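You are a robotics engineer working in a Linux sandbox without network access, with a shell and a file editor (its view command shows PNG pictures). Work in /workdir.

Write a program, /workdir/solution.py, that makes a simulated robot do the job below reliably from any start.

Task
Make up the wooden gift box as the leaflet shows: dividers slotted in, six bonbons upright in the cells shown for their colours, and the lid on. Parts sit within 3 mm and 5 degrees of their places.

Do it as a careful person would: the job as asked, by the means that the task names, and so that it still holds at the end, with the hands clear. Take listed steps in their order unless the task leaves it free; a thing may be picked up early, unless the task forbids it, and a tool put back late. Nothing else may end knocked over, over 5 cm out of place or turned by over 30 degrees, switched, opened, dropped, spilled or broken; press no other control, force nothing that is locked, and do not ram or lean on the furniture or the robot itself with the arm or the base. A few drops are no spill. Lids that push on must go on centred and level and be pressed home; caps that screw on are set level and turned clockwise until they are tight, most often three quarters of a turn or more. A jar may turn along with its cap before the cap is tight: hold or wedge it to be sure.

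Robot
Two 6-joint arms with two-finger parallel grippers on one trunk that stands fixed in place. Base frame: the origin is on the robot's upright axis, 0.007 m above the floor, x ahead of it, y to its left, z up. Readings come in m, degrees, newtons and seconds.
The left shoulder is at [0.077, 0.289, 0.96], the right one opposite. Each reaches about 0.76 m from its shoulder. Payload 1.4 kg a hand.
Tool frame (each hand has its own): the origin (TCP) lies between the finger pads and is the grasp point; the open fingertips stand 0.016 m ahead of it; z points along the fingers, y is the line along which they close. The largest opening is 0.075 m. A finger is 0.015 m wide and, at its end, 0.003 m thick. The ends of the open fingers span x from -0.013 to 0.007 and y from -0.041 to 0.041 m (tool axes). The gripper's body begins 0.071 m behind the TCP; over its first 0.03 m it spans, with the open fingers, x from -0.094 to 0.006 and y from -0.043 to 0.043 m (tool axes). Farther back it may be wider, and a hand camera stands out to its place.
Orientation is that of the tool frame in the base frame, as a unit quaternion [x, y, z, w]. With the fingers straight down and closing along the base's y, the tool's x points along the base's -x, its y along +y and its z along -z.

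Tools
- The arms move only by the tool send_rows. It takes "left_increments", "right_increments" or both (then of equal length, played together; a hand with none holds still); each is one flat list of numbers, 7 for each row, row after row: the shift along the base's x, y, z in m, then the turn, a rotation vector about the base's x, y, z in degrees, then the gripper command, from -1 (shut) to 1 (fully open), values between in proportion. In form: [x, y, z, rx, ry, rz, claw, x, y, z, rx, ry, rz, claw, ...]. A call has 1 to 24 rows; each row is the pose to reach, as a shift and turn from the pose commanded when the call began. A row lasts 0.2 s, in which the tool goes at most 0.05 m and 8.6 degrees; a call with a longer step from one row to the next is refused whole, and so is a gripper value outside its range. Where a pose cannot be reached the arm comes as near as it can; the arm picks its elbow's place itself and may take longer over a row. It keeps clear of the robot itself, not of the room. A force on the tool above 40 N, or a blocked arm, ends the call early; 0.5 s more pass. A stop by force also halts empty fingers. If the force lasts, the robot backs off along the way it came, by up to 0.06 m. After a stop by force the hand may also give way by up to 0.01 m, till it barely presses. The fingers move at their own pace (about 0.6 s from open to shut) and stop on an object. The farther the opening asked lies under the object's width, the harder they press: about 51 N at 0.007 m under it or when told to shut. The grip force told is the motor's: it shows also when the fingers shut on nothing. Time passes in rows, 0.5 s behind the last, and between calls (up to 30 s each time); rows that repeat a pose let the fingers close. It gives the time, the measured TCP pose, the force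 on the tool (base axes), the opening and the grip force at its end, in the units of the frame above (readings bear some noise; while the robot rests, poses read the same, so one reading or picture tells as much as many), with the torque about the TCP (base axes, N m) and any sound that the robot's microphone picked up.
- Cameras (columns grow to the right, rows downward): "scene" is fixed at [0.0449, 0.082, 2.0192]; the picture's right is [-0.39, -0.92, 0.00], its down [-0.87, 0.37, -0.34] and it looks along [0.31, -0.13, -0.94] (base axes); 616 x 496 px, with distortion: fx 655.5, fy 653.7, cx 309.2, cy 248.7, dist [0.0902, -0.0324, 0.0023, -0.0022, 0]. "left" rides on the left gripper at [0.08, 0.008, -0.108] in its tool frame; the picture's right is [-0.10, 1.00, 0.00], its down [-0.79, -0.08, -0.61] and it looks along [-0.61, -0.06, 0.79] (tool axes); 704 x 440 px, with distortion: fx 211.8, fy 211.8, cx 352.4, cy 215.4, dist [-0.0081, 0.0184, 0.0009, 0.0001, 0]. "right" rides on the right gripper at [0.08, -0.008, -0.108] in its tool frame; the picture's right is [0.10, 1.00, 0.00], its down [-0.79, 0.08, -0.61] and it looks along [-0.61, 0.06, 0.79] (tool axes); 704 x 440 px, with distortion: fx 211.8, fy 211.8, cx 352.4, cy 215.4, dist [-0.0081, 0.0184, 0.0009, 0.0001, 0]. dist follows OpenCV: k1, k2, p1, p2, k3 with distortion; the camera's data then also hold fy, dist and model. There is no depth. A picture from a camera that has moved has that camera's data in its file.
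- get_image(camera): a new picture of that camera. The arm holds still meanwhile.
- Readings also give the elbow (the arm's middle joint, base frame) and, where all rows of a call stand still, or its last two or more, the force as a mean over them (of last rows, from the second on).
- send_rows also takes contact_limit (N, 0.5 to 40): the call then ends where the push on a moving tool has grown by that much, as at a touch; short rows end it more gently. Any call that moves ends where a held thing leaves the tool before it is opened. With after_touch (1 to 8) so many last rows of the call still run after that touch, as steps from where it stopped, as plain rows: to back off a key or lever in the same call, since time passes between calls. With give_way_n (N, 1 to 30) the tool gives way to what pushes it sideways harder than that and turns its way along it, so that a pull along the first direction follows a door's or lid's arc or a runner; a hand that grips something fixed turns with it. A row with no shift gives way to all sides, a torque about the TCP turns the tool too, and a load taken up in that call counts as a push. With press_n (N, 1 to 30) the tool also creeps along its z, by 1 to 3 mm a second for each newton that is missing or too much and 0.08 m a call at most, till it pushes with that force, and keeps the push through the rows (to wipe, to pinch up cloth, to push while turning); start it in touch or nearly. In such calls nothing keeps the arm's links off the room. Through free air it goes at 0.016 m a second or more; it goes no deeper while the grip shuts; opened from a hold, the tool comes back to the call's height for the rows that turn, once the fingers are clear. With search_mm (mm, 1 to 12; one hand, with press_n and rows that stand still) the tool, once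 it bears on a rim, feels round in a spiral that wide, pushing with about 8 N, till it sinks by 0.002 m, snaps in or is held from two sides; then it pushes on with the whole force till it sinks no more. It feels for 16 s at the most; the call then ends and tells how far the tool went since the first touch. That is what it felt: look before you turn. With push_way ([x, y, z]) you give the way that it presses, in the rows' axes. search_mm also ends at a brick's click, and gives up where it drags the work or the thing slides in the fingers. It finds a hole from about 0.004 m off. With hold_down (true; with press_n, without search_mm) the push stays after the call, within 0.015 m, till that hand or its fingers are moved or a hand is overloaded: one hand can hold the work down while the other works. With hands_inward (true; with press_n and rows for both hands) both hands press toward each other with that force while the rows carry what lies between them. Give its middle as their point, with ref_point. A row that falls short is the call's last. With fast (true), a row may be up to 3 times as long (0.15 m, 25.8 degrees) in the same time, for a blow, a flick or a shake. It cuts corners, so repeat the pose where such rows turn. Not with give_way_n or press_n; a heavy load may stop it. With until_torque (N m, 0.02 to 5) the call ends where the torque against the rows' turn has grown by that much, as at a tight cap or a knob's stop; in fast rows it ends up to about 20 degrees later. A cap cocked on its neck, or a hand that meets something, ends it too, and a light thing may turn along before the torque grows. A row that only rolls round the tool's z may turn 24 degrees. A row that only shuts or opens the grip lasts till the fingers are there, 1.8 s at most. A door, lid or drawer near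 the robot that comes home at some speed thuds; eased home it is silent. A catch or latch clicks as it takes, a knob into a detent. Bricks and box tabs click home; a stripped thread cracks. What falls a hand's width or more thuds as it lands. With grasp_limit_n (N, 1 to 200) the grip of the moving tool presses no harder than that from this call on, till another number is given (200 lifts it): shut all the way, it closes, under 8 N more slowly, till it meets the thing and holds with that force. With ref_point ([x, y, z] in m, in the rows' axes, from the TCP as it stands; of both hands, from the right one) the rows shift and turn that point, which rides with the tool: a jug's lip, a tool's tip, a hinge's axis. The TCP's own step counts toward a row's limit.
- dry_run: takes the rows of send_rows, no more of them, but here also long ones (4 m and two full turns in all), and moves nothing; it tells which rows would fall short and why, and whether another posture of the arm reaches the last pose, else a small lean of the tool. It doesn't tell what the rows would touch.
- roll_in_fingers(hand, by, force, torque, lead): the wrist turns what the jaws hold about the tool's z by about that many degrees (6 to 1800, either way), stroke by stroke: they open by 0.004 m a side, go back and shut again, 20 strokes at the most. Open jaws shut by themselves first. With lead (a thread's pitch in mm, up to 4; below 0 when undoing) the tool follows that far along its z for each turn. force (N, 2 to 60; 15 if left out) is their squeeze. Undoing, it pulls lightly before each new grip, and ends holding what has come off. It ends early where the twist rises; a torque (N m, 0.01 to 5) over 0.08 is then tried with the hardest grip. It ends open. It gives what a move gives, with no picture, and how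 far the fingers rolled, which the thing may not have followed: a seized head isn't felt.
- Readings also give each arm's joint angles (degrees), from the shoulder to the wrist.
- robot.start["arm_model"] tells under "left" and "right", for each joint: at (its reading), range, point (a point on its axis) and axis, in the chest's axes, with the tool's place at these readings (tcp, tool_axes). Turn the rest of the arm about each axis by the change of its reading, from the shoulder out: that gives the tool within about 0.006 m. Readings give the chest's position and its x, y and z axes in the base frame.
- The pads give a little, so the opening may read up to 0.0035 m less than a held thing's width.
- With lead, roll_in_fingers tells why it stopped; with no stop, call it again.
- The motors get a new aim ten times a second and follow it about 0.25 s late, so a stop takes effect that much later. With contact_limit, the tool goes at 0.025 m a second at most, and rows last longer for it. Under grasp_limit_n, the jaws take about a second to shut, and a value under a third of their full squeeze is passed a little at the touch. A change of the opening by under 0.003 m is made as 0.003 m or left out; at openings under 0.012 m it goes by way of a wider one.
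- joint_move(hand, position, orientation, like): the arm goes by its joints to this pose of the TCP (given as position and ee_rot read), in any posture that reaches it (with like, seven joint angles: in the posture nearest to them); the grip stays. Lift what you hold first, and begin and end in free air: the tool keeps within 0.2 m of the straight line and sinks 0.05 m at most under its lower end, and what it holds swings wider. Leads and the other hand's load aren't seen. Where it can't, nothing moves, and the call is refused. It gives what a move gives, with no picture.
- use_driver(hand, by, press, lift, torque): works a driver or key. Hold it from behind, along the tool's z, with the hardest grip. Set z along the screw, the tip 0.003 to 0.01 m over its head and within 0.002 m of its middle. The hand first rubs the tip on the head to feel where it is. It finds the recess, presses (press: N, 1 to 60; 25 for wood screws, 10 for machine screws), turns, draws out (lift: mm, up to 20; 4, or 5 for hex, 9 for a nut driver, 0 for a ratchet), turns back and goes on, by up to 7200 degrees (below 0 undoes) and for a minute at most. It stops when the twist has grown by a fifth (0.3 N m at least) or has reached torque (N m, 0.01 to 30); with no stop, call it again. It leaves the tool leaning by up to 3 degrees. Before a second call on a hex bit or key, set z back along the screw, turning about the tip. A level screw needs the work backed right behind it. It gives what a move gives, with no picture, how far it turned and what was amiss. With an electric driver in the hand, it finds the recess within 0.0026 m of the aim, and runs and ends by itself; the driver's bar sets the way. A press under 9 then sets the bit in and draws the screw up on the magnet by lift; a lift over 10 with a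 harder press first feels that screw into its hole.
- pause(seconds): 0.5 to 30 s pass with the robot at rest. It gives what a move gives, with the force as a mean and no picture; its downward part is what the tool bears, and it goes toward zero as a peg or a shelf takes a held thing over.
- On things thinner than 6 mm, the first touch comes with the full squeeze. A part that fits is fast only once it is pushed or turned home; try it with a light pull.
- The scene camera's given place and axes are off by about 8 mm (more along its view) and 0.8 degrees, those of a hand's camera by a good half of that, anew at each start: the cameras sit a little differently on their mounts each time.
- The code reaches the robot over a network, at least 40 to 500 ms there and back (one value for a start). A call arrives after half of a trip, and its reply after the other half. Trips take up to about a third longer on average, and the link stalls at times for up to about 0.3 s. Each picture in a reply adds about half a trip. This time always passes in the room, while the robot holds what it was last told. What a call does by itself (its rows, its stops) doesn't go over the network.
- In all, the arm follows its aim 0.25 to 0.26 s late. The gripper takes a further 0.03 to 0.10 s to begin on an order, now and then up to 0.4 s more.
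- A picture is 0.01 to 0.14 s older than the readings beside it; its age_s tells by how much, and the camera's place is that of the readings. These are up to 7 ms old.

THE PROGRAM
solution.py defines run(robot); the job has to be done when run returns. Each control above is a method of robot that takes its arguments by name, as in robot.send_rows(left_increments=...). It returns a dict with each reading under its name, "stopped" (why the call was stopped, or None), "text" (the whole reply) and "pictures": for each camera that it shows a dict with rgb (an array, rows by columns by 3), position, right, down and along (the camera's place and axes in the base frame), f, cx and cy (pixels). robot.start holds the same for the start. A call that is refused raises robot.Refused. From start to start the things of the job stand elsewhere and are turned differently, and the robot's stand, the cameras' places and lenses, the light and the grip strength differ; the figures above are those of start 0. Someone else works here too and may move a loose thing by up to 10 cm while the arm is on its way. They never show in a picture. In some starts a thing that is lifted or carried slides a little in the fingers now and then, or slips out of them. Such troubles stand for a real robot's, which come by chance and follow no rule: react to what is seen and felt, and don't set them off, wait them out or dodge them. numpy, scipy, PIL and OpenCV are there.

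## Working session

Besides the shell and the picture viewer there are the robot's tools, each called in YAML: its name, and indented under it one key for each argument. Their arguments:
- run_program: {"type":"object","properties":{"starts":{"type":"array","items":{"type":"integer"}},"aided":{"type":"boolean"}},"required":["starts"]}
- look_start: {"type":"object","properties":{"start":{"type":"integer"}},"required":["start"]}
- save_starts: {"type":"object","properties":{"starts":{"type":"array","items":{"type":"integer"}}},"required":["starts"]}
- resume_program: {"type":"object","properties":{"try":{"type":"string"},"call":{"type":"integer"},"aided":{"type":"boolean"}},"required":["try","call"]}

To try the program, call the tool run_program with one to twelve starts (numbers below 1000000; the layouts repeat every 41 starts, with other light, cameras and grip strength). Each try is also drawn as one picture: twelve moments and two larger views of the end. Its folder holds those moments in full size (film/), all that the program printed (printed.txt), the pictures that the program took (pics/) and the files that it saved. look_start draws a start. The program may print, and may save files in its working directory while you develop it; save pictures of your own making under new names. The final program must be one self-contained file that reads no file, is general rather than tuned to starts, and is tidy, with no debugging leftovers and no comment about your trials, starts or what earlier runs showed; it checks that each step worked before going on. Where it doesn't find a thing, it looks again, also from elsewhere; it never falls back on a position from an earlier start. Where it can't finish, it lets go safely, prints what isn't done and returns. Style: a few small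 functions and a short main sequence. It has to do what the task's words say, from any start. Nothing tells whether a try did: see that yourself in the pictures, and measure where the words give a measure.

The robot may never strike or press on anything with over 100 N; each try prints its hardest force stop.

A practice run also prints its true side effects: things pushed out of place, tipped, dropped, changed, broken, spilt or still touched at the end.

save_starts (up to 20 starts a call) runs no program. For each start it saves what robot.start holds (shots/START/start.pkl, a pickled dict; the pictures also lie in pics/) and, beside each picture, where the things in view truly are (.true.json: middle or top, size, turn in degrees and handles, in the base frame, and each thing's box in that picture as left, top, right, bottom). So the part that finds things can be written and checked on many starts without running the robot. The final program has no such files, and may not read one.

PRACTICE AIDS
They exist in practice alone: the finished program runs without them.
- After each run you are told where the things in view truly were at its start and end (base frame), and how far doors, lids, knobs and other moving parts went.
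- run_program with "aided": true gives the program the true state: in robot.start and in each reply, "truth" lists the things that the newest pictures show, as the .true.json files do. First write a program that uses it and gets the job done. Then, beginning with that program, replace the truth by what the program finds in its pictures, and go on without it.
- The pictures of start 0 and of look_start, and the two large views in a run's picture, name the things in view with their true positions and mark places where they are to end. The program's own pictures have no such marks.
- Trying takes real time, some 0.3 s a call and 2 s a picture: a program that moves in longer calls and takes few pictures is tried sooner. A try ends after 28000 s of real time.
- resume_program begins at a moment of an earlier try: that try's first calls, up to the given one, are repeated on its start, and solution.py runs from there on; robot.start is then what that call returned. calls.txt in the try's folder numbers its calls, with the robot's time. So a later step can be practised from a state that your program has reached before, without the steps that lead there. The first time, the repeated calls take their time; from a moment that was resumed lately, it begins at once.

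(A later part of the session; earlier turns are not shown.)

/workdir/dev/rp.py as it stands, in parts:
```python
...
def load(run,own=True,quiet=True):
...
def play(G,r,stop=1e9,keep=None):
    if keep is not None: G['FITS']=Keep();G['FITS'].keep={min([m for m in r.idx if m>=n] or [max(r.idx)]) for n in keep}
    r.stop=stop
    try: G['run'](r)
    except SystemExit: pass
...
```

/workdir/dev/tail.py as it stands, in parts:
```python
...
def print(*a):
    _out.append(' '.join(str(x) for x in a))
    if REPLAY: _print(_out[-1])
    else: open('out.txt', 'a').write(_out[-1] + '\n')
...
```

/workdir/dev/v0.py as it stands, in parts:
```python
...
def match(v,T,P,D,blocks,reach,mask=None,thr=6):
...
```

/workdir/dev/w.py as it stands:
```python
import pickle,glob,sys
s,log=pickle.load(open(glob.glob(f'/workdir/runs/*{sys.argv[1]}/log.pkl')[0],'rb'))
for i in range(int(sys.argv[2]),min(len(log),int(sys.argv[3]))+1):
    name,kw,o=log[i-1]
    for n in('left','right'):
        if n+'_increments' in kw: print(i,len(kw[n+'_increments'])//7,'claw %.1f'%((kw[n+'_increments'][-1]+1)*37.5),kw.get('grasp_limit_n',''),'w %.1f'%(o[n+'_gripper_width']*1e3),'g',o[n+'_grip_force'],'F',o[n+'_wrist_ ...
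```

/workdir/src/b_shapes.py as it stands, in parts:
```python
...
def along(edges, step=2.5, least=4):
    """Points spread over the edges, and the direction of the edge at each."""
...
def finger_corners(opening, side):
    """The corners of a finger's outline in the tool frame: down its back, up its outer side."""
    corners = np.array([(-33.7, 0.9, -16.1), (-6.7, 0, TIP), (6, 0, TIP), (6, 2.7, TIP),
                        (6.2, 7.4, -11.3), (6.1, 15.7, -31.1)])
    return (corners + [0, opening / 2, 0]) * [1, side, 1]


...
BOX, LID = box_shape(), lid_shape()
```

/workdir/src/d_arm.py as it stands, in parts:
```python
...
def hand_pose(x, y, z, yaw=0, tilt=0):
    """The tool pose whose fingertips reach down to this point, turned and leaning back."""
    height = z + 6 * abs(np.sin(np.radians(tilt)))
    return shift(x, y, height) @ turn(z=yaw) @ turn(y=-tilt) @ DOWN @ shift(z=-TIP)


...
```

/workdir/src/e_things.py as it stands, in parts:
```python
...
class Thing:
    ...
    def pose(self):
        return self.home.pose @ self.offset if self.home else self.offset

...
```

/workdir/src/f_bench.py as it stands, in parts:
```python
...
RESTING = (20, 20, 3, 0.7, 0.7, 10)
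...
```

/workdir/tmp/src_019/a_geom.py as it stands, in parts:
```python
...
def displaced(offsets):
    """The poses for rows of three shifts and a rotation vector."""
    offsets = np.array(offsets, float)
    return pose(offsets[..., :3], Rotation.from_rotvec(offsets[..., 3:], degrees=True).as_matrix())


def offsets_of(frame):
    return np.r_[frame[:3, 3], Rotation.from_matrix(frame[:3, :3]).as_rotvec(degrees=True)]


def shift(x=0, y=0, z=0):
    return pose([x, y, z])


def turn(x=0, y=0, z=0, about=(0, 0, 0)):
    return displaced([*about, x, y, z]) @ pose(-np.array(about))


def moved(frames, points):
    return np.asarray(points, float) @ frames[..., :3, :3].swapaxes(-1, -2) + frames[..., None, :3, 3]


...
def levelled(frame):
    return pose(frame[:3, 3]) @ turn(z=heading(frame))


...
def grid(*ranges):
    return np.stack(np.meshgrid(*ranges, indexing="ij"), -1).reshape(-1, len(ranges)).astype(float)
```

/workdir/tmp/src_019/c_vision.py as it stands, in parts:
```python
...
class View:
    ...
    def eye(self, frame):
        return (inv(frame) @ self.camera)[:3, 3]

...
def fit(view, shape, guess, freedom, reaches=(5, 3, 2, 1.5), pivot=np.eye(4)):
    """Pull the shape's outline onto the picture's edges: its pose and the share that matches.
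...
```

View /workdir/tmp/a.png

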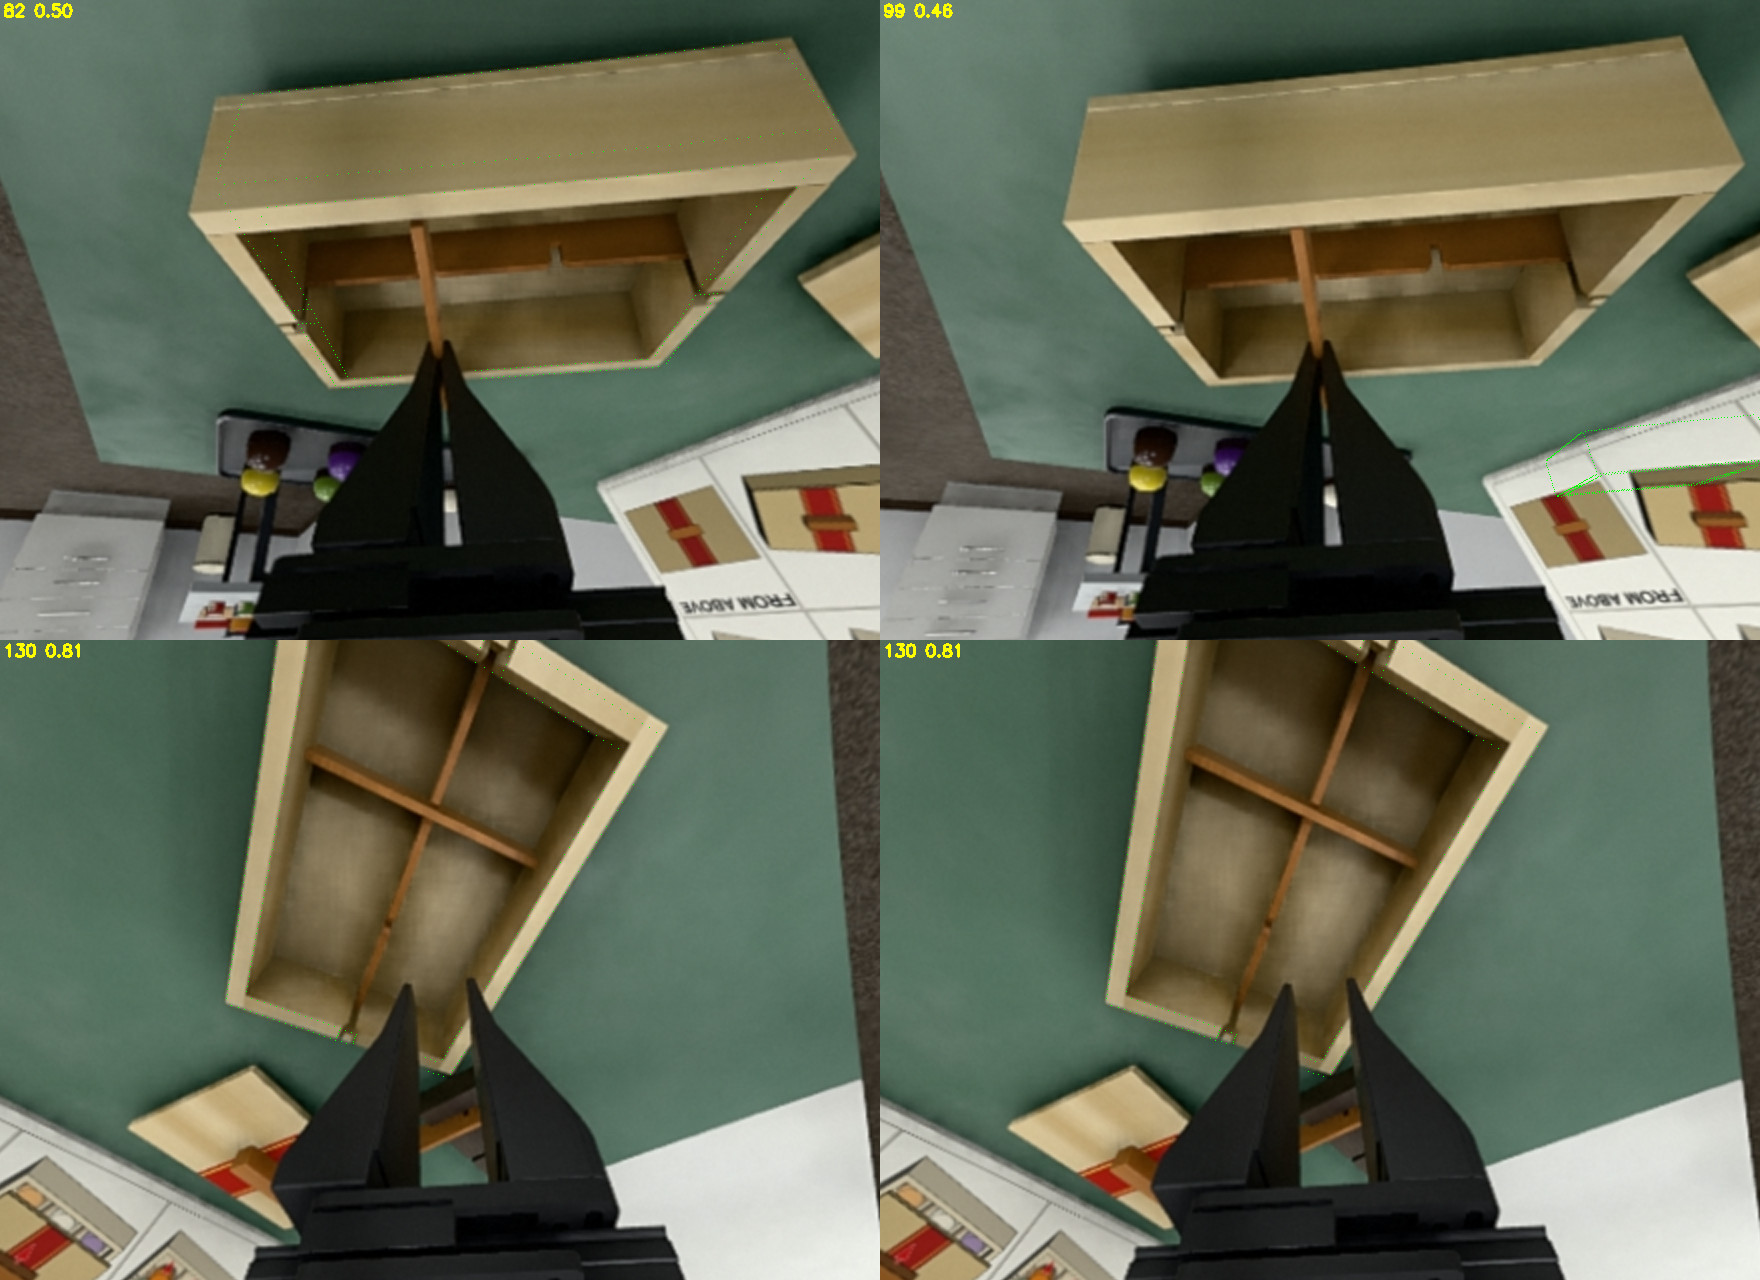

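```bash
cd /workdir && cat > dev/t54.py <<'E'
import sys;sys.path.insert(0,'/workdir/dev')
from rp import *
G,r=load(sys.argv[1],not os.environ.get('NEW'));ns=[int(a) for a in sys.argv[2:]]
play(G,r,max(ns)+2,ns)
np.set_printoptions(precision=1,suppress=True,linewidth=200)
for n in ns:
    t=[t for t in r.log[n-1][2]['truth'] if t['name']=='wooden gift box']
    print('#',n,[(np.array(x['centre'])*1e3,x['yaw'],x['tilt']) for x in t], [r.log[n-2][2][k+'_wrist_force'] for k in('left','right')])
    v,*F=G['FITS'][n]
    for s,T,q in F[:12]:
        if s is G['BOX']: print('   ',T[:3,3],'%.1f lean %.1f q %.2f'%(G['heading'](T),G['lean'](T),q))
E
python3 dev/t54.py 032_start54 80 82 97 99 124 130; python3 dev/t54.py 032_start77 67 69
```

```text
# 80 [(array([439., -37., 767.]), -149.0, 0)] [[-0.3, 0.5, 0.7], [-0.9, 0.2, -1.2]]
    [438.2 -38.  750.6] 30.1 lean 0.7 q 0.98
# 82 [(array([439., -38., 774.]), -150.0, 8)] [[-2.4, 3.2, 7.0], [-1.5, 1.1, -0.4]]
    [439.6 -39.6 749.8] 28.9 lean 2.0 q 0.50
    [433.5 -39.  753.2] 33.0 lean 2.0 q 0.32
    [439.6 -39.6 749.8] 28.9 lean 2.0 q 0.50
    [433.5 -39.  753.2] 33.0 lean 2.0 q 0.32
    [429.2 -35.1 751.9] 36.1 lean 1.8 q 0.23
    [431.2 -29.8 758.4] 32.1 lean 3.8 q 0.36
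    [ 820.9 -166.4  735. ] 73.8 lean 4.0 q 0.39
    [ 806.  -163.5  736.2] 72.1 lean 2.6 q 0.35
    [ 816.  -166.3  736.6] 8.9 lean 4.6 q 0.32
    [ 827.6 -173.3  728.2] 16.7 lean 6.0 q 0.44
# 97 [(array([438., -36., 767.]), -150.0, 0)] [[0.2, 0.0, 0.9], [-0.3, 0.2, 0.3]]
    [437.1 -37.6 750.6] 29.3 lean 0.7 q 0.98
# 99 [(array([438., -37., 775.]), -151.0, 9)] [[-1.0, 1.5, 7.3], [0.0, 0.4, 0.2]]
    [437.6 -38.6 751.8] 29.4 lean 3.7 q 0.38
    [428.2 -24.5 760.1] 28.6 lean 0.7 q 0.26
    [437.6 -38.6 751.8] 29.4 lean 3.7 q 0.38
    [428.2 -24.5 760.1] 28.6 lean 0.7 q 0.26
    [ 808.4 -160.9  738.7] 24.6 lean 3.4 q 0.32
    [ 827.5 -183.1  728.5] 31.7 lean 4.2 q 0.46
    [ 801.9 -162.5  740.6] 73.4 lean 3.5 q 0.36
    [ 780.8 -156.3  745.1] 70.6 lean 1.4 q 0.32
    [429.5 -41.1 750.1] 34.4 lean 1.8 q 0.27
    [425.5 -26.  757.2] 30.5 lean 1.8 q 0.23
# 124 [(array([436., -36., 767.]), -151.0, 0)] [[-1.8, 1.8, 1.5], [-0.7, -0.4, 0.8]]
    [434.3 -36.  749.8] 28.1 lean 0.6 q 0.96
# 130 [(array([436., -36., 767.]), -151.0, 0)] [[3.5, -1.5, -0.1], [-0.7, 0.5, 0.0]]
    [431.9 -33.7 750.8] 27.9 lean 1.3 q 0.81
    [433.5 -37.3 740.5] 28.0 lean 1.4 q 0.68
    [440.  -34.  740.6] 28.0 lean 1.6 q 0.72
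    [430.  -30.6 740.5] 28.1 lean 0.7 q 0.72
    [432.2 -35.  748.2] 28.9 lean 2.6 q 0.64
    [428.6 -40.3 740.8] 28.1 lean 2.2 q 0.58
    [435.2 -42.8 743.6] 27.5 lean 2.3 q 0.43
    [433.5 -37.3 740.5] 28.0 lean 1.3 q 0.68
# 67 [(array([416.,  25., 756.]), -96.0, 0)] [[-1.9, 1.0, 0.3], [-1.5, 0.5, -1.5]]
    [419.8  26.8 739.8] 86.1 lean 0.7 q 0.99
# 69 [(array([414.,  25., 759.]), -97.0, 4)] [[-3.2, 1.1, 5.8], [-1.7, 0.5, -0.3]]
    [418.5  26.5 739.1] 87.6 lean 1.1 q 0.49
    [418.4  26.6 739.2] 87.6 lean 1.0 q 0.50
    [418.5  26.5 739.1] 87.6 lean 1.1 q 0.49
    [418.4  26.6 739.2] 87.6 lean 1.0 q 0.50
    [422.6  30.3 735.7] 85.3 lean 2.2 q 0.50
    [418.2  26.7 739.4] 87.6 lean 1.1 q 0.47
    [427.8   3.5 737.7] -1.6 lean 1.1 q 0.29
    [423.5  -2.7 727.4] -4.2 lean 3.0 q 0.30
    [424.8  50.  740.9] 172.2 lean 1.6 q 0.42
    [450.1  59.1 726.6] 171.9 lean 0.8 q 0.36
```

```bash
cd /workdir && cat > dev/t55.py <<'E'
import sys;sys.path.insert(0,'/workdir/dev')
from rp import *
G,r=load('032_start54');n=130
play(G,r,n+2,[n]);globals().update({k:v for k,v in G.items() if k not in('print','r')})
v,*F=G['FITS'][n];T=F[0][1]
res=[]
for d in grid([-7,0,7],[-7,0,7],[-7,0,7]):
  for tl in (-3,0,3):
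    f,q=fit(v,BOX,levelled(T)@pose(d)@turn(y=tl),RESTING);res.append((q,d,tl,f))
for q,d,tl,f in sorted(res,key=lambda x:-x[0])[:12]: print('%.2f'%q,d,tl,offsets_of(inv(levelled(T))@f))
print(v.eye(T))
E
python3 dev/t55.py
cat > dev/t56.py <<'E'
import sys,glob,pickle,numpy as np,re
for d in sorted(glob.glob('/workdir/runs/0[23]*')):
    try: s,log=pickle.load(open(d+'/log.pkl','rb'))
    except Exception: continue
    picks=[(int(m[1]),m[2]) for m in re.finditer(r'PICK #(\d+) (\w+)',open(d+'/out.txt').read())]
    o=[]
    for n,(name,kw,r) in enumerate(log,1):
        b=[t for t in (r.get('truth') or []) if t['name']=='wooden gift box'] if name=='get_image' else []
        if b and b[0]['tilt']>=2:
            p=[p for k,p in picks if k<n][-1]
            if p!='box': o.append('%s#%d:%d'%(p,n,b[0]['tilt']))
    if o: print(d[14:],*o[:6])
E
python3 dev/t56.py
```

```text
0.98 [-7.  0.  7.] 3 [-1.9 -0.6  0.6 -0.8  0.4  0.2]
0.98 [ 0.  0. -7.] -3 [-1.8 -0.5  0.6 -0.7  0.3  0.2]
0.98 [0. 0. 0.] -3 [-1.8 -0.5  0.6 -0.7  0.3  0.2]
0.98 [0. 0. 0.] 0 [-1.9 -0.6  0.6 -0.7  0.4  0.2]
0.98 [0. 0. 7.] 0 [-1.9 -0.6  0.6 -0.7  0.4  0.2]
0.98 [0. 0. 7.] -3 [-1.8 -0.5  0.6 -0.7  0.3  0.2]
0.81 [-7.  0. -7.] -3 [-9.  -0.5  0.6 -0.5  0.3  0.2]
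0.81 [-7.  0.  0.] -3 [-9.  -0.5  0.6 -0.5  0.3  0.2]
0.81 [-7.  0. -7.] 0 [-9.1 -0.5  0.6 -0.6  0.4  0.2]
0.81 [-7.  0.  0.] 0 [-9.1 -0.5  0.6 -0.6  0.4  0.2]
0.80 [ 0.  0. -7.] 0 [-0.  -0.  -0.   0.7  1.2 -0. ]
0.80 [ 0.  0. -7.] 3 [-0.2 -0.3 -0.1  0.2  1.4 -0. ]
[-56.3  -5.  182.9]
029_start77 short#70:6
032_start54 short#82:8 short#99:9 short#295:8
032_start77 short#69:4
```

```bash
cd /workdir && dev/s 032_start77 170 202;  dev/s 032_start77 325 425; dev/y 032_start77; V='(3,(220,10,490,210),2)' python3 dev/rp.py 032_start77 381 421
```

```text
 #170 [-1.1 2.1 53.8 -0.6 -0.2 -1.4] T[-0.6 2.6 54.5] 1 q 0.98 0.70 slid [-2.4 2.0 -0.1] F0 w27.5
 #172 [-0.1 2.1 22.0 3.2 0.4 -0.5] T[0.5 1.7 22.5] 4 q 0.99 0.87 slid [-2.4 2.0 -0.1] F0 w27.5
 #174 [0.4 0.9 21.6 3.5 0.3 -1.0] T[0.6 0.7 21.5] 4 q 0.99 0.83 slid [-2.4 2.0 -0.1] F1 w27.5
 #176 [-1.0 0.7 1.7 3.5 0.6 -0.8] T[-0.4 0.6 1.5] 4 q 0.97 0.00 slid [-2.4 2.0 -0.1] F0 w27.5
 #178 [-0.2 -0.0 2.9 3.4 0.3 -0.6] T[0.7 -0.3 3.5] 4 q 0.98 0.00 slid [-2.4 2.0 -0.1] F1 w27.5
Trying again: the box has come up with the fingers
 BACK #184
 #189 [-1.0 0.0 46.6 0.3 0.3 -0.9] T[-0.7 -0.4 44.5] 3 q 0.99 0.52 slid [-2.4 2.0 -0.1] F0 w28.3
 #191 [-0.6 0.9 20.3 3.2 0.5 -0.5] T[0.3 -0.2 20.5] 0 q 0.98 0.76 slid [-2.5 -1.0 -0.1] F-1 w28.3
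 #193 [0.7 0.9 3.4 3.5 0.4 -0.6] T[1.3 -0.1 3.5] 0 q 0.98 0.00 slid [-2.5 -1.0 -0.1] F1 w28.3
 #195 [0.0 0.4 2.6 3.4 0.4 -0.7] T[0.3 -0.2 2.5] 0 q 0.99 0.00 slid [-2.5 -1.0 -0.1] F0 w28.3
 #202 box [-29.7 -10.6 44.1 22.1 10.2 -133.1] q 0.99 F [2 2 -1] z 5.2
 SEAT #202 brown bonbon 0.5 [0.5 0.7] T[0.3 -0.2 -0.5] 0 0.71
 PICK #202 pink bonbon right at [625.0 -175.7 738.9] tilt 25 yaw 13 to yaw 83
 #325 box [-19.9 17.2 47.7 -10.4 17.1 58.6] q 0.99 F [1 2 0] z 1.7
 SEAT #325 purple bonbon 2.3 [-2.6 2.6] T[-2.5 -0.6 -0.5] 0 0.75
 PICK #325 purple bonbon right at [443.0 -24.8 742.7] tilt 20 yaw 85 to yaw 85
 #329 purple bonbon [0.3 1.4 38.2 -0.8 0.5 0.1] q 0.00 F [0 -1 1] z 5.5
 #332 purple bonbon [-0.7 -0.2 14.8 -0.6 0.3 -0.8] q 0.00 F [1 0 0] z 5.2
 #334 purple bonbon [-0.9 0.0 13.9 -0.5 0.6 -1.0] q 0.00 F [-1 -1 0] z 5.3
 #336 purple bonbon [0.2 -0.1 13.0 -0.4 0.5 -0.9] q 0.00 F [-1 -1 1] z 5.5
 #338 purple bonbon [0.1 -0.3 1.3 -0.9 0.4 -0.9] q 0.00 F [0 1 1] z 5.3
 #343 [0.1 -2.7 47.3 -0.6 0.3 -0.8] T[-0.3 -2.4 47.5] 4 q 0.99 0.79 slid [-0.5 -1.1 -0.4] F0 w26.9
 #345 [-0.4 0.2 24.1 -4.4 0.1 -0.7] T[-0.7 1.6 24.5] 0 q 0.95 0.63 slid [-0.5 -1.1 -0.4] F0 w26.9
 #347 [-1.3 0.5 1.5 -4.4 0.5 -0.5] T[-1.7 1.5 1.5] 1 q 0.95 0.00 slid [-0.5 -1.1 -0.4] F0 w26.9
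 #349 [-0.2 -1.4 3.6 -4.6 0.3 -0.9] T[-0.5 -0.4 3.5] 0 q 0.95 0.00 slid [-0.5 -1.1 -0.4] F0 w26.9
 #351 [-1.0 -0.8 3.3 -4.5 0.5 -0.8] T[-1.6 0.5 3.5] 1 q 0.94 0.00 slid [-0.5 -1.1 -0.4] F1 w26.9
 #353 [0.4 1.1 2.5 -4.4 0.4 -0.6] T[0.3 1.7 2.5] 1 q 0.95 0.00 slid [-0.5 -1.1 -0.4] F0 w26.9
 #355 [0.5 -1.7 2.9 -4.8 0.3 -0.7] T[0.5 -0.3 3.5] 0 q 0.95 0.00 slid [-0.5 -1.1 -0.4] F0 w26.9
 #357 [-0.2 -1.0 1.1 -4.7 0.4 -0.9] T[-0.6 0.6 1.5] 0 q 0.95 0.00 slid [-0.5 -1.1 -0.4] F2 w26.9
 #364 box [-19.2 17.2 46.6 -10.2 16.8 58.8] q 0.99 F [2 2 0] z 1.8
 SEAT #364 purple bonbon 0.8 [0.2 2.9] T[-0.5 -0.4 -0.5] 0 0.83
 #369 box [-18.0 11.1 54.9 -22.9 8.6 133.0] q 0.99 F [-2 2 0] z 4.0
 SEAT #369 long divider 0.3 [-0.0 0.0 -0.0 0.0 0.0 0.3] T[-1.0 -0.1 0.0] 0 0.00
 #373 box [2.7 -12.8 53.9 5.8 18.9 -30.4] q 0.99 F [2 -2 0] z 3.9
 SEAT #373 short divider 0.3 [0.0 -0.0 0.0 -0.0 0.0 -0.3] T[0.2 1.1 0.0] 0 0.00
 #376 box [-2.5 16.2 53.8 -25.6 6.4 148.8] q 0.99 F [0 0 -2] z 4.9
 SEAT #376 short divider 0.0 [0.0 0.0 0.0 0.0 -0.0 0.] T[0.6 1.0 0.0] 0 0.00
 #381 box [0.3 8.0 51.1 24.3 7.5 -147.5] q 0.84 F [-1 -2 0] z 1.7
 SEAT #381 green bonbon 2.3 [2.7 1.3] T[3.4 0.7 -0.5] 0 0.87
 #383 box [-30.2 -9.6 47.7 21.2 8.2 -134.5] q 0.99 F [-2 -1 1] z 4.0
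 SEAT #383 brown bonbon 3.3 [2.2 0.0] T[3.6 1.1 -0.5] 0 0.73
 PICK #383 brown bonbon right at [396.6 29.1 745.8] tilt 20 yaw 84 to yaw 84
 #387 brown bonbon [-2.7 2.9 40.2 0.1 -0.1 -1.0] q 0.00 F [-1 -2 0] z 6.9
 #390 brown bonbon [-0.9 0.7 14.5 -0.4 0.3 -1.0] q 0.00 F [0 -1 1] z 6.7
 #392 brown bonbon [-0.2 -0.4 15.4 -0.7 0.2 -1.0] q 0.00 F [0 0 0] z 6.5
 #394 brown bonbon [-0.7 -0.3 14.3 -0.8 0.2 -0.9] q 0.00 F [0 0 0] z 6.8
 #396 brown bonbon [0.9 -1.4 1.1 -0.9 0.1 -0.8] q 0.00 F [0 0 2] z 6.6
 #401 [1.7 0.3 45.4 0.3 0.0 -0.9] T[1.6 0.8 45.5] 3 q 0.98 0.83 slid [-0.9 -0.8 -0.1] F0 w28.1
 #403 [0.4 1.1 22.7 3.3 0.5 -0.4] T[0.6 0.7 22.5] 1 q 0.97 0.88 slid [-0.9 -0.8 -0.1] F1 w28.1
 #405 [-0.2 -0.5 4.0 3.2 0.5 -1.0] T[-0.2 -1.4 4.5] 1 q 0.98 0.00 slid [-0.9 -0.8 -0.1] F1 w28.1
 #407 [-1.4 0.2 0.8 3.5 0.6 -1.0] T[-1.3 -0.5 0.5] 1 q 0.97 0.00 slid [-0.9 -0.8 -0.1] F0 w28.1
 #409 [-0.8 -1.3 3.9 3.1 0.4 -1.0] T[-1.2 -1.5 4.5] 0 q 0.97 0.00 slid [-0.9 -0.8 -0.1] F1 w28.1
 #411 [0.4 0.9 2.1 3.5 0.4 -0.8] T[0.6 0.7 2.5] 1 q 0.98 0.00 slid [-0.9 -0.8 -0.1] F2 w28.1
 #418 box [-29.3 -10.7 43.3 22.0 10.1 -133.4] q 0.99 F [2 2 0] z 4.8
 SEAT #418 brown bonbon 0.7 [0.2 1.0] T[0.7 -0.3 -0.5] 0 0.83
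 #421 box [-4.4 46.3 52.5 -5.4 18.9 28.6] q 0.99 F [0 -1 0] z 2.0
 SEAT #421 pink bonbon inf [7.1 4.6] T[3.5 3.4 -0.5] 0 0.44
Stopping, as the pink bonbon is nowhere to be seen.0 Not in place: pink bonbon, lid
END calls 445 pics 155 t 916.1 cpu 23
032_start77 -1.0 -1.0 3.9 0.7 4.9 2.4 0.8 0.6 | #290 brown 0.9>4.0 #290 green 0.9>3.5 #290 pink 1.9>4.9 #415 green 2.5>3.9 #415 orange 1.2>2.4
```

View /workdir/tmp/a.png

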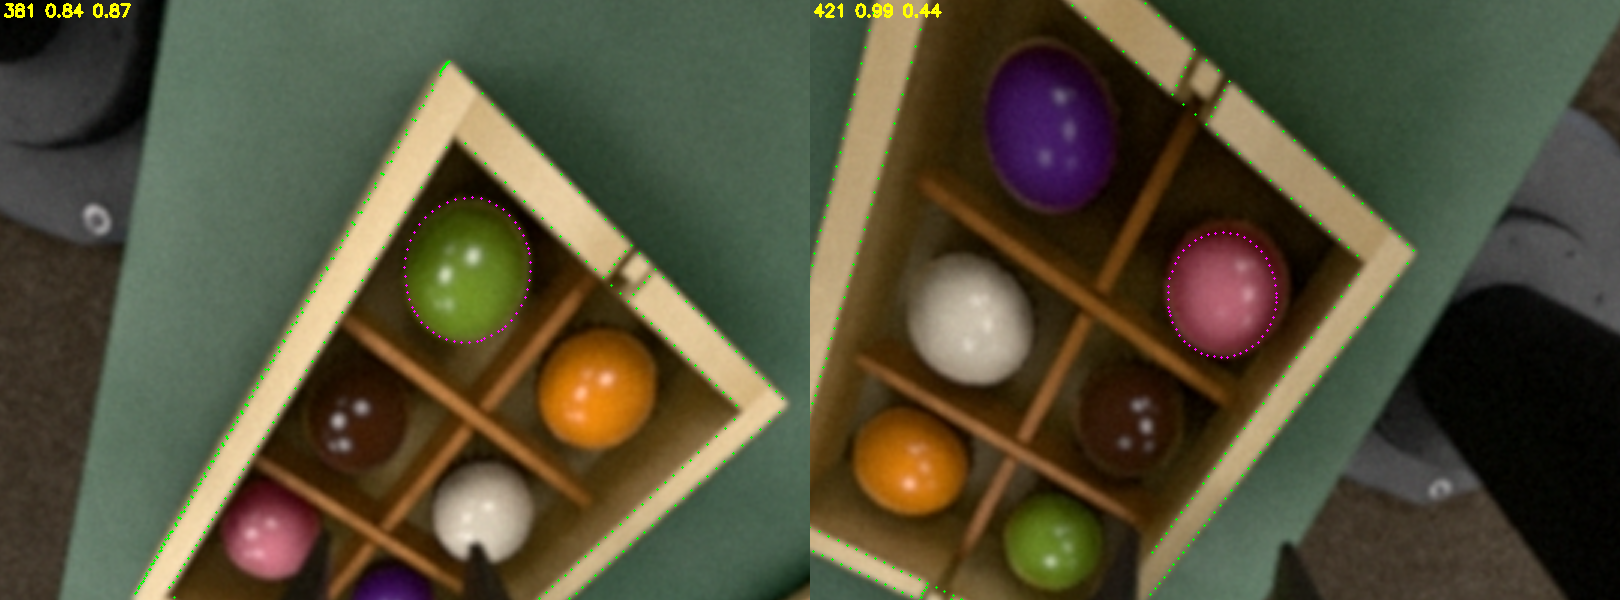

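```bash
cd /workdir && dev/s 032_start77 276 293; python3 dev/w.py 032_start77 283 291; python3 dev/w.py 032_start77 178 186; python3 dev/w.py 032_start77 411 416; dev/y 029; dev/y 032; cat dev/t53.py
```

```text
 #278 [-7.8 12.9 48.4 -1.4 0.9 -0.7] T[-6.8 13.4 47.5] 2 q 0.98 0.93 slid [-0.3 3.0 -0.1] F-1 w27.7
 #280 [0.2 2.3 22.8 -3.8 0.1 -0.5] T[0.7 3.4 21.5] 4 q 0.98 0.93 slid [-0.3 3.0 -0.1] F0 w27.7
 #282 [1.1 0.1 22.9 -4.0 0.3 -0.8] T[1.9 1.5 21.5] 4 q 0.97 0.93 slid [-0.3 3.0 -0.1] F1 w27.7
 #284 [-0.5 -1.1 2.9 -4.3 0.2 -1.1] T[0.1 0.2 1.5] 4 q 0.90 0.00 slid [-0.3 3.0 -0.1] F1 w27.7
 #293 box [26.2 6.8 49.3 -13.8 32.2 42.6] q 0.89 F [-1 0 0] z 3.3
 SEAT #293 white bonbon 0.5 [0.3 -0.6] T[1.3 0.5 -0.5] 0 0.87
 PICK #293 purple bonbon right at [561.2 -126.0 738.9] tilt 20 yaw 4 to yaw 85
283 15 claw 0.0  w 27.7 g 2.8 F [-1.1, -0.8, 0.7] z 756.2
285 3 claw 31.0 1 w 29.4 g 0.1 F [-0.9, -1.0, 1.3] z 755.8
286 3 claw 31.0 200 w 29.4 g 0.2 F [-1.8, -1.0, 0.9] z 755.8
287 3 claw 31.4 200 w 29.4 g 0.1 F [-0.8, -1.4, 1.2] z 755.8
288 3 claw 31.8 200 w 29.8 g 0.1 F [0.9, 0.6, 2.9] z 755.9
289 10 claw 31.8  w 32.5 g 0.0 F [2.0, 1.2, 0.0] z 799.6
291 15 claw 31.8  w 32.5 g 0.0 F [-2.5, -2.5, 0.2] z 807.8
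179 3 claw 31.0 1 w 31.1 g 0.1 F [-2.3, -2.1, -0.7] z 764.4
180 3 claw 31.0 200 w 31.3 g 0.1 F [-1.6, -1.0, 0.0] z 764.4
181 10 claw 31.0  w 31.1 g 0.1 F [-0.4, 0.1, -2.1] z 804.7
183 15 claw 31.0  w 31.3 g 0.1 F [-1.4, -2.2, 0.5] z 764.4
184 3 claw 0.0 1 w 28.3 g 1.0 F [-1.7, -1.9, 0.2] z 764.2
185 10 claw 0.0  w 28.3 g 1.4 F [0.1, -0.6, -0.4] z 806.2
412 3 claw 31.0 1 w 31.3 g 0.1 F [1.0, -0.5, -0.3] z 764.6
413 3 claw 31.0 200 w 31.3 g 0.1 F [0.7, 0.9, 0.0] z 764.6
414 10 claw 31.0  w 31.3 g 0.1 F [0.0, -0.4, -1.5] z 804.7
416 21 claw 31.0  w 31.3 g 0.0 F [-3.2, -2.7, 0.1] z 807.4
029_start100 0.0 0.0 1.9 1.1 1.7 0.7 0.4 0.8 |
029_start104 0.0 0.0 0.7 1.1 |
029_start111 0.0 0.0 1.4 1.8 0.5 2.5 0.6 2.2 |
029_start112 1.0 1.0 0.8 1.3 1.7 0.4 0.7 0.7 |
029_start119 1.0 1.0 1.5 1.7 1.2 0.3 0.7 0.9 |
029_start77 1.0 1.0 1.9 |
029_start83 0.0 0.0 2.7 1.0 2.2 0.5 0.4 1.5 | #233 green 1.1>2.3 #263 brown 0.7>2.0
032_start104 1.0 0.0 0.8 2.0 1.5 0.8 1.1 1.5 | #366 brown 0.8>2.0
032_start125 0.0 -3.0 0.6 1.7 0.8 0.4 1.7 1.0 | #194 brown 3.4>7.0 #213 short+ 0.0>-4.0
032_start132 0.0 1.0 0.9 1.9 0.9 1.1 1.1 0.4 | #153 green 1.6>4.0 #165 short- 0.0>-3.0 #170 short- -3.0>-7.0 #206 green 3.2>4.6
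032_start135 0.0 0.0 1.8 3.5 1.3 1.2 0.8 1.5 | #192 brown 1.5>2.9
032_start54 -1.0 |
032_start77 -1.0 -1.0 3.9 0.7 4.9 2.4 0.8 0.6 | #290 brown 0.9>4.0 #290 green 0.9>3.5 #290 pink 1.9>4.9 #415 green 2.5>3.9 #415 orange 1.2>2.4
import glob, re, sys, pickle, numpy as np
np.set_printoptions(precision=1, suppress=True)
rows = []
for f in sorted(sum([glob.glob('runs/%s*/out.txt' % r) for r in sys.argv[1:]], [])):
    last = None; st, log = pickle.load(open(f[:-7] + 'log.pkl', 'rb'))
    for l in open(f):
        m = re.match(r'  #(\d+) \[(.*?)\] T\[(.*?)\] (\d+).* w([\d.]+)', l)
        if m: last = m
        s = re.match(r' SEAT #(\d+) (\w+) bonbon .*T\[(.*?)\] (\d+)', l)
        if s and last:
            e, t, u = (np.array(x.split(), float) for x in (last[2], last[3], s[3])); n = int(last[1])
            h = [k for k in log[n][1] if 'incr' in k][0][:-11]
            k = next(k for k in range(n, n + 9) if len(log[k][1][h + '_increments']) > 21)
            a, o = log[n - 2][2], log[k - 1][2]
            if u[2] < 3: rows.append((f[5:-8], n, s[2], t[2], t[2] - e[2], float(last[5]), o[h + '_gripper_width'] * 1e3, k - n, u[0] - t[0], u[1] - t[1], t[0] - e[0], e[1] * np.sign(e[3]), np.linalg.norm(np.subtract(o[h + '_wrist_force'], a[h + '_wrist_force']))))
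        if l.startswith(' SEAT'): last = None
A = np.array([r[3:] for r in rows])
for lo, hi in ((-3, 1), (1, 2), (2, 3), (3, 4), (4, 9)):
    m = (A[:, 0] >= lo) & (A[:, 0] < hi)
    if m.any(): print('z', lo, hi, m.sum(), A[m, 5:7].mean(0), A[m, 5:7].std(0))
print('z dz w0 w1 n dx dy ex ey dF')
for r in rows:
    if np.hypot(r[8], r[9]) > 2.2: print(*r[:3], np.array(r[3:]))
for c in 'green brown pink orange white purple'.split():
    m = np.array([r[2] == c for r in rows]); print(c, m.sum(), 'dz %.1f %.1f ex %.1f %.1f' % (A[m, 1].mean(), A[m, 1].std(), A[m, 7].mean(), A[m, 7].std()))
```

```bash
cd /workdir && cat > dev/t57.py <<'E'
"""releases: clearance of the fingers against what the box and the others did"""
import glob, re, sys, pickle, numpy as np
sys.path.insert(0,'/workdir');import solution as S
np.set_printoptions(precision=1, suppress=True, linewidth=200)
def inbox(T):
    b=[t for t in T if t['name']=='wooden gift box']
    if not b: return None,{}
    b=b[0];a=np.radians(b['yaw']);M=np.array([[np.cos(a),np.sin(a),0],[-np.sin(a),np.cos(a),0],[0,0,1]])
    P={t['name'].split()[0]:M@(np.array(t['centre'])-b['centre'])*1e3 for t in T if 'bonbon' in t['name']}
    return b,{k:p for k,p in P.items() if abs(p[0])<70 and abs(p[1])<50}
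rows=[]
for f in sorted(sum([glob.glob('/workdir/runs/%s*/out.txt' % r) for r in sys.argv[1:]], [])):
    last=None; st,log=pickle.load(open(f[:-7]+'log.pkl','rb'))
    for l in open(f):
        p=re.match(r' PICK .*tilt (\d+)',l)
        if p: tilt=int(p[1])
        m=re.match(r'  #(\d+) \[(.*?)\] T\[(.*?)\] (\d+).*slid \[(.*?)\].* w([\d.]+)',l)
        if m: last=m
        s=re.match(r' SEAT #(\d+) (\w+) bonbon .*T\[(.*?)\] (\d+)',l) or 'come up' in l and re.match('()(.)()','!')
        if s and last:
            e,t,sl=(np.array(x.split(),float) for x in (last[2],last[3],last[5]));n=int(last[1])
            u=np.array(s[3].split(),float) if s[3] else t
            h=[k for k in log[n][1] if 'incr' in k][0][:-11]
            k=next(k for k in range(n,n+9) if len(log[k][1][h+'_increments'])>21)
            w=log[k][2][h+'_gripper_width']*1e3
            b0,P0=inbox(log[n-1][2]['truth']);b1,P1=inbox(log[int(s[1])-1 if s[1] else k+1][2]['truth'])
            nb=max([np.linalg.norm((P1[c]-P0[c])[:2]) for c in P0 if c in P1 and c!=s[2]]+[0])
            tool=S.shift(z=5)@S.displaced(e)@S.shift(-sl[0],0,-sl[1])@S.hand_pose(0,0,10,0,tilt)
            sg=np.sign(e[3]);cl=[]
            for side,top in((sg,40),(-sg,23)):
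                pts=S.moved(tool,S.along([(a,b) for c in [S.finger_corners(w,side)] for a,b in zip(c,c[1:])],step=.2)[0])
                cl.append(20.95-(pts[pts[:,2]<top,1]*side).max(initial=0))
            rows.append((f[14:-8],n,s[2],tilt,t[2],10+e[2]-sl[1]-t[2],float(last[6]),w,*cl,sum(cl),np.linalg.norm(np.subtract(b1['centre'],b0['centre']))*1e3,nb,u[0]-t[0],(u[1]-t[1])*sg))
A=np.array([r[3:] for r in rows]);print('tilt z tip w0 w1 wall div sum boxmove neigh dx dy');print(A.mean(0),A.std(0))
for r in sorted(rows,key=lambda r:r[10]):
    if r[10]<.2 or r[12]>1.6 or np.hypot(*r[13:])>2.2: print(*r[:3],np.array(r[3:]))
for c in 'green brown pink orange white purple'.split():
    m=np.array([r[2]==c for r in rows]);print(c,m.sum(),A[m].mean(0),A[m].std(0)[[1,2,3,10,11]])
E
python3 dev/t57.py 029 031 032
```

```text
tilt z tip w0 w1 wall div sum boxmove neigh dx dy
[20.7  2.3 10.3 27.9 31.1  0.4  0.9  1.3  1.   0.8 -0.1  0.2] [2.7 1.  1.3 2.2 1.7 0.8 0.9 1.6 3.3 0.7 1.5 0.9]
032_start77 284 white [35.   1.5  8.4 27.7 32.5 -1.6 -0.3 -1.9  5.1  3.9  1.2 -0.3]
029_start119 258 orange [30.   2.5  8.8 28.7 31.5 -0.5  0.5 -0.   2.8  1.9 -0.5  1.1]
032_start132 149 brown [20.   4.5  7.  28.5 31.5 -0.1  0.6  0.5  8.   4.   8.3  3. ]
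029_start119 316 brown [20.   1.5 10.1 28.3 31.5  0.6  0.   0.6  1.   1.4 -2.3 -0.1]
029_start119 316 pink [20.   1.5 10.1 28.3 31.5  0.6  0.   0.6  1.   1.4 -2.   1.6]
029_start83 229 orange [20.   1.5  9.5 28.3 31.3 -0.2  0.9  0.7  3.6  1.9  2.4 -0.2]
029_start111 266 orange [30.   3.5 10.3 28.6 31.9  0.1  0.5  0.7  1.   1.2  3.9  1.4]
029_start111 330 white [20.   1.5  9.8 28.  31.1  0.1  0.8  0.9  0.   0.  -2.3  0.2]
032_start77 411 brown [20.   2.5 10.4 28.1 31.3 -0.3  1.4  1.1  2.2  2.2  0.1 -1. ]
032_start77 411 pink [20.   2.5 10.4 28.1 31.3 -0.3  1.4  1.1  2.2  2.2  2.9  2.7]
032_start104 299 brown [20.   1.5 10.9 27.9 30.9  0.5  1.   1.4  1.   1.4 -2.6 -0.4]
032_start104 299 orange [20.   1.5 10.9 27.9 30.9  0.5  1.   1.4  1.   1.4 -2.2  0.9]
032_start132 359 orange [20.   2.5 10.7 28.2 31.2  1.4  0.2  1.6  0.   1.4  2.7  0.1]
032_start135 188 brown [20.   4.5 10.  28.6 31.6  0.8  0.8  1.6  1.   1.   2.2 -1.7]
032_start125 217 brown [20.   4.5 10.1 28.6 31.6  0.8  0.9  1.7  0.   0.  -6.3 -0.8]
032_start77 357 green [20.   1.5 10.7 26.9 30.9  0.9  0.9  1.7  0.   1.   4.  -0.1]
032_start77 357 brown [20.   1.5 10.7 26.9 30.9  0.9  0.9  1.7  0.   1.   4.2 -0.5]
029_start111 146 green [25.   5.5  9.5 28.3 31.4  1.5  0.4  1.9  1.   0.  -2.4  2.7]
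032_start135 304 brown [20.   1.5 11.3 27.8 30.7  0.6  1.3  1.9  0.   0.   1.4  1.8]
032_start125 190 brown [20.   5.5  9.5 28.4 31.4  0.7  1.3  2.   0.   0.  -7.1  1. ]
032_start132 330 green [20.   1.   8.7  2.1 11.1  8.5 10.8 19.3  0.   1.   2.5  4.8]
green 26 [20.6  2.  10.7 26.8 30.4  0.9  1.2  2.1  0.5  0.4 -0.2  0.5] [1.  0.9 5.  1.3 1.4]
brown 31 [19.8  3.   9.5 28.2 31.3  0.4  0.8  1.1  0.9  1.  -0.   0. ] [1.3 1.7 0.4 2.6 1. ]
pink 22 [20.5  2.  10.7 28.2 31.3  0.3  0.9  1.2  0.8  0.9 -0.3  0.5] [0.7 0.8 0.4 1.2 0.9]
orange 24 [22.1  2.  10.5 28.2 31.3  0.3  0.8  1.   1.   1.1  0.2  0.1] [0.8 0.9 0.4 1.3 0.6]
white 21 [22.1  2.3 10.5 28.2 31.4  0.3  0.7  1.1  0.8  0.9 -0.3  0.1] [0.9 1.1 0.4 0.9 0.6]
purple 22 [19.8  2.  10.5 28.  31.2  0.4  1.   1.4  0.6  0.7  0.  -0. ] [0.7 1.  0.6 0.1 0.5]
```

```bash
cd /workdir && python3 dev/t53.py 029 031 032 | grep -v start; cat > dev/t58.py <<'E'
import glob,sys,pickle,numpy as np
for d in sorted(sum([glob.glob('/workdir/runs/%s*' % r) for r in sys.argv[1:]], [])):
    s,log=pickle.load(open(d+'/log.pkl','rb'));o=[]
    for n,(name,kw,r) in enumerate(log):
        if name=='send_rows' and kw.get('grasp_limit_n',200)<9:
            h=[k for k in kw if 'incr' in k][0];p=log[n-2][2]
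            if kw[h][6]>-.9 and log[n-1][0]=='get_image': o.append('%.1f/%.1f'%(p[h[:-11]+'_gripper_width']*1e3,p[h[:-11]+'_grip_force']))
    print(d[14:],*o[:8])
E
python3 dev/t58.py 029 032
```

```text
z -3 1 7 [ 0.3 -0. ] [0.6 0.4]
z 1 2 22 [ 0.1 -0.1] [0.7 0.7]
z 2 3 26 [-0.  0.] [0.6 0.9]
z 3 4 11 [ 0.2 -0.2] [1.4 0.7]
z 4 9 11 [-0.3  0.4] [3.9 1.5]
z dz w0 w1 n dx dy ex ey dF
green 14 dz -0.9 1.0 ex 0.5 0.8
brown 19 dz 1.0 1.0 ex 0.4 0.9
pink 10 dz -0.6 1.0 ex 0.2 0.6
orange 13 dz -0.6 0.8 ex 0.1 0.8
white 10 dz -0.4 0.7 ex 0.0 0.9
purple 11 dz -0.6 0.7 ex 0.4 1.2
029_start100 28.5/1.8 28.2/3.0 28.5/2.4 28.8/1.3 28.2/2.8 28.2/4.2
029_start104 28.2/1.6 27.9/2.2
029_start111 28.3/2.6 28.3/1.7 28.6/1.4 28.3/3.0 28.6/1.7 28.3/2.6 28.0/3.8
029_start112 28.6/2.1 28.3/2.0 28.8/1.5 29.0/0.8 29.2/0.7 28.3/1.4 28.6/1.8
029_start119 28.3/1.8 28.0/3.5 28.3/1.9 28.3/2.5 28.7/2.0 28.0/3.3 28.3/2.1
029_start77 23.7/5.6
029_start83 25.3/4.7 27.9/2.6 29.0/1.3 28.3/1.6 28.5/1.1 28.1/2.5 28.3/1.5
032_start104 27.5/2.8 27.2/3.7 27.9/2.6 27.5/4.0 28.2/1.9 27.5/4.6 27.9/2.9
032_start125 27.8/4.0 27.7/4.1 28.4/2.2 28.6/1.6 28.8/1.3 28.1/2.3 28.6/1.5 28.6/1.8
032_start132 27.3/3.4 28.5/1.3 28.8/1.7 27.6/3.0 27.6/3.9 27.9/2.8 27.6/3.5 28.2/0.8
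032_start135 27.6/3.5 27.4/4.7 28.6/0.9 27.4/4.6 27.4/5.5 28.1/2.8 27.8/4.0
032_start54
032_start77 27.7/4.5 27.5/4.3 28.3/1.7 28.8/1.1 27.3/3.9 27.7/2.8 25.6/5.7 26.9/1.3
```

```bash
cd /workdir && ls runs/032_start77; grep -il "broken\|dent\|crush" runs/032_start77/*.txt runs/032_start77/*.json 2>/dev/null; dev/s 032_start77 294 325; python3 dev/w.py 032_start77 300 322;  python3 dev/w.py 032_start77 339 346
```

```text
calls.txt
film
film.png
log.pkl
out.txt
pics
printed.txt
solution.py
 #297 purple bonbon [-1.4 0.1 19.8 -0.2 0.2 -0.6] q 1.00 F [-1 1 1] z 9.7
 #300 purple bonbon [-7.0 -0.1 8.6 -0.4 0.2 -1.3] q 0.87 F [-1 0 0] z 2.2
 #302 purple bonbon [-3.6 -1.3 1.7 -0.5 -0.0 -0.5] q 0.90 F [0 0 0] z 3.5
 #304 purple bonbon [1.0 -0.7 0.5 -0.7 0.1 -0.7] q 0.97 F [0 -1 1] z 4.8
 #310 [-1.8 -2.3 48.9 -0.7 0.7 -1.3] T[-4.3 -1.8 50.5] 2 q 0.98 0.88 slid [-1.0 1.6 -0.2] F-1 w25.6
 #312 [0.9 2.9 22.1 -4.0 0.1 -0.7] T[-0.9 3.6 23.5] 3 q 0.95 0.60 slid [-1.0 1.6 -0.2] F0 w25.6
 #314 [-0.8 -1.2 23.2 -4.1 0.3 -0.6] T[-2.6 0.4 24.5] 3 q 0.94 0.00 slid [-1.0 1.6 -0.2] F1 w25.6
 #316 [-0.8 -1.2 2.9 -4.4 0.3 -0.9] T[-2.6 0.4 4.5] 4 q 0.95 0.00 slid [-1.0 1.6 -0.2] F1 w25.6
 #318 [0.1 -0.9 3.6 -4.6 0.3 -0.7] T[-2.6 0.4 4.5] 4 q 0.95 0.00 slid [-1.0 1.6 -0.2] F1 w25.6
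 #325 box [-19.9 17.2 47.7 -10.4 17.1 58.6] q 0.99 F [1 2 0] z 1.7
 SEAT #325 purple bonbon 2.3 [-2.6 2.6] T[-2.5 -0.6 -0.5] 0 0.75
 PICK #325 purple bonbon right at [443.0 -24.8 742.7] tilt 20 yaw 85 to yaw 85
301 9 claw 44.4  w 44.5 g 0.0 F [0.2, -0.2, 0.3] z 760.2
303 11 claw 44.4  w 44.5 g 0.1 F [-0.2, -1.0, 1.0] z 760.3
305 3 claw 31.0 200 w 30.4 g 0.0 F [1.1, 0.7, 0.4] z 759.1
306 3 claw 0.0 1 w 27.3 g 5.1 F [-0.5, -0.4, 0.4] z 759.1
307 7 claw 0.0  w 27.3 g 5.2 F [3.5, 0.5, -1.4] z 770.7
308 14 claw 0.0  w 25.6 g 5.4 F [1.0, -0.1, -1.6] z 802.7
309 14 claw 0.0  w 25.6 g 5.9 F [-1.2, -1.4, -0.9] z 810.5
311 18 claw 0.0  w 25.6 g 5.4 F [-2.2, -1.1, -0.4] z 781.6
313 12 claw 0.0  w 25.6 g 5.7 F [-1.1, -1.0, 0.8] z 783.0
315 15 claw 0.0  w 25.6 g 5.2 F [0.5, 0.2, 1.0] z 762.6
317 11 claw 0.0  w 25.6 g 5.7 F [-0.6, -1.2, 0.8] z 763.0
319 3 claw 31.0 1 w 30.7 g 0.0 F [-2.3, -1.3, -0.8] z 762.0
320 3 claw 31.0 200 w 30.7 g 0.1 F [-2.2, -1.5, 0.6] z 762.0
321 10 claw 31.0  w 30.7 g 0.0 F [0.9, 0.2, -1.9] z 802.3
339 3 claw 31.0 200 w 30.7 g 0.1 F [0.0, -0.9, 1.0] z 762.3
340 3 claw 0.0 1 w 26.9 g 1.4 F [-1.4, 0.0, -0.1] z 762.1
341 7 claw 0.0  w 26.9 g 2.1 F [0.7, 0.0, -0.7] z 775.9
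342 10 claw 0.0  w 26.9 g 1.6 F [-2.9, -1.1, 0.1] z 811.0
344 17 claw 0.0  w 26.9 g 1.1 F [-0.1, -0.4, 0.3] z 786.3
346 15 claw 0.0  w 26.9 g 1.8 F [-2.2, -0.7, 0.5] z 763.8
```

```bash
cd /workdir && cat runs/032_start77/printed.txt | tail -5; printf 'def run(robot):\n    robot.get_image(camera="scene")\n    raise SystemError("probe only")\n' > solution.py
```

```text
Stopping, as the pink bonbon is nowhere to be seen. Not in place: pink bonbon, lid
END calls 445 pics 155 t 916.1 cpu 23
```

resume_program:
  try: "032_start77"
  call: 324

```text
start 77: the program crashed; ended at 662 s after 1 calls; force stops 0; side effects: none; picture: runs/033_start77/film.png
truly, at the start (base frame, m): wooden gift box middle [0.414, 0.019, 0.756], turned -95.0 degrees; long divider middle [0.494, 0.287, 0.757], turned 29.0 degrees; short divider middle [0.514, 0.252, 0.757], turned 29.0 degrees; short divider middle [0.533, 0.218, 0.757], turned 29.0 degrees; brown bonbon middle [0.493, -0.136, 0.752], turned 96.0 degrees; purple bonbon middle [0.551, -0.13, 0.752], turned 96.0 degrees; green bonbon middle [0.556, -0.188, 0.752], turned 96.0 degrees; orange bonbon middle [0.608, -0.125, 0.752], turned 96.0 degrees; pink bonbon middle [0.614, -0.182, 0.752], turned 96.0 degrees; white bonbon middle [0.672, -0.177, 0.752], turned 96.0 degrees; gift box lid middle [0.597, 0.019, 0.75], turned -99.0 degrees; slat rack middle [0.514, 0.252, 0.745], turned -61.0 degrees; yellow bonbon middle [0.498, -0.193, 0.752], turned 96.0 degrees
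truly, at the end (base frame, m): wooden gift box middle [0.408, 0.019, 0.756], turned -96.0 degrees; long divider middle [0.408, 0.02, 0.75], turned -96.0 degrees; short divider middle [0.406, -0.002, 0.75], turned -7.0 degrees; short divider middle [0.411, 0.042, 0.75], turned -6.0 degrees; brown bonbon middle [0.384, 0.025, 0.753], turned -179.0 degrees; purple bonbon middle [0.426, -0.03, 0.753], turned 176.0 degrees; green bonbon middle [0.39, 0.069, 0.753], turned 174.0 degrees; orange bonbon middle [0.435, 0.063, 0.753], turned -176.0 degrees; pink bonbon middle [0.378, -0.019, 0.753], turned 163.0 degrees; white bonbon middle [0.43, 0.018, 0.753], turned 163.0 degrees; gift box lid middle [0.597, 0.019, 0.75], turned -99.0 degrees; yellow bonbon middle [0.498, -0.193, 0.752], turned 96.0 degrees; bonbon dish middle [0.582, -0.156, 0.74], turned -84.0 degrees; slat rack middle [0.513, 0.254, 0.745], turned -61.0 degrees; blue bonbon middle [0.666, -0.119, 0.752], turned 96.0 degrees
Traceback (most recent call last):
  File "solution.py", line 3, in run
    raise SystemError("probe only")
SystemError: probe only
```

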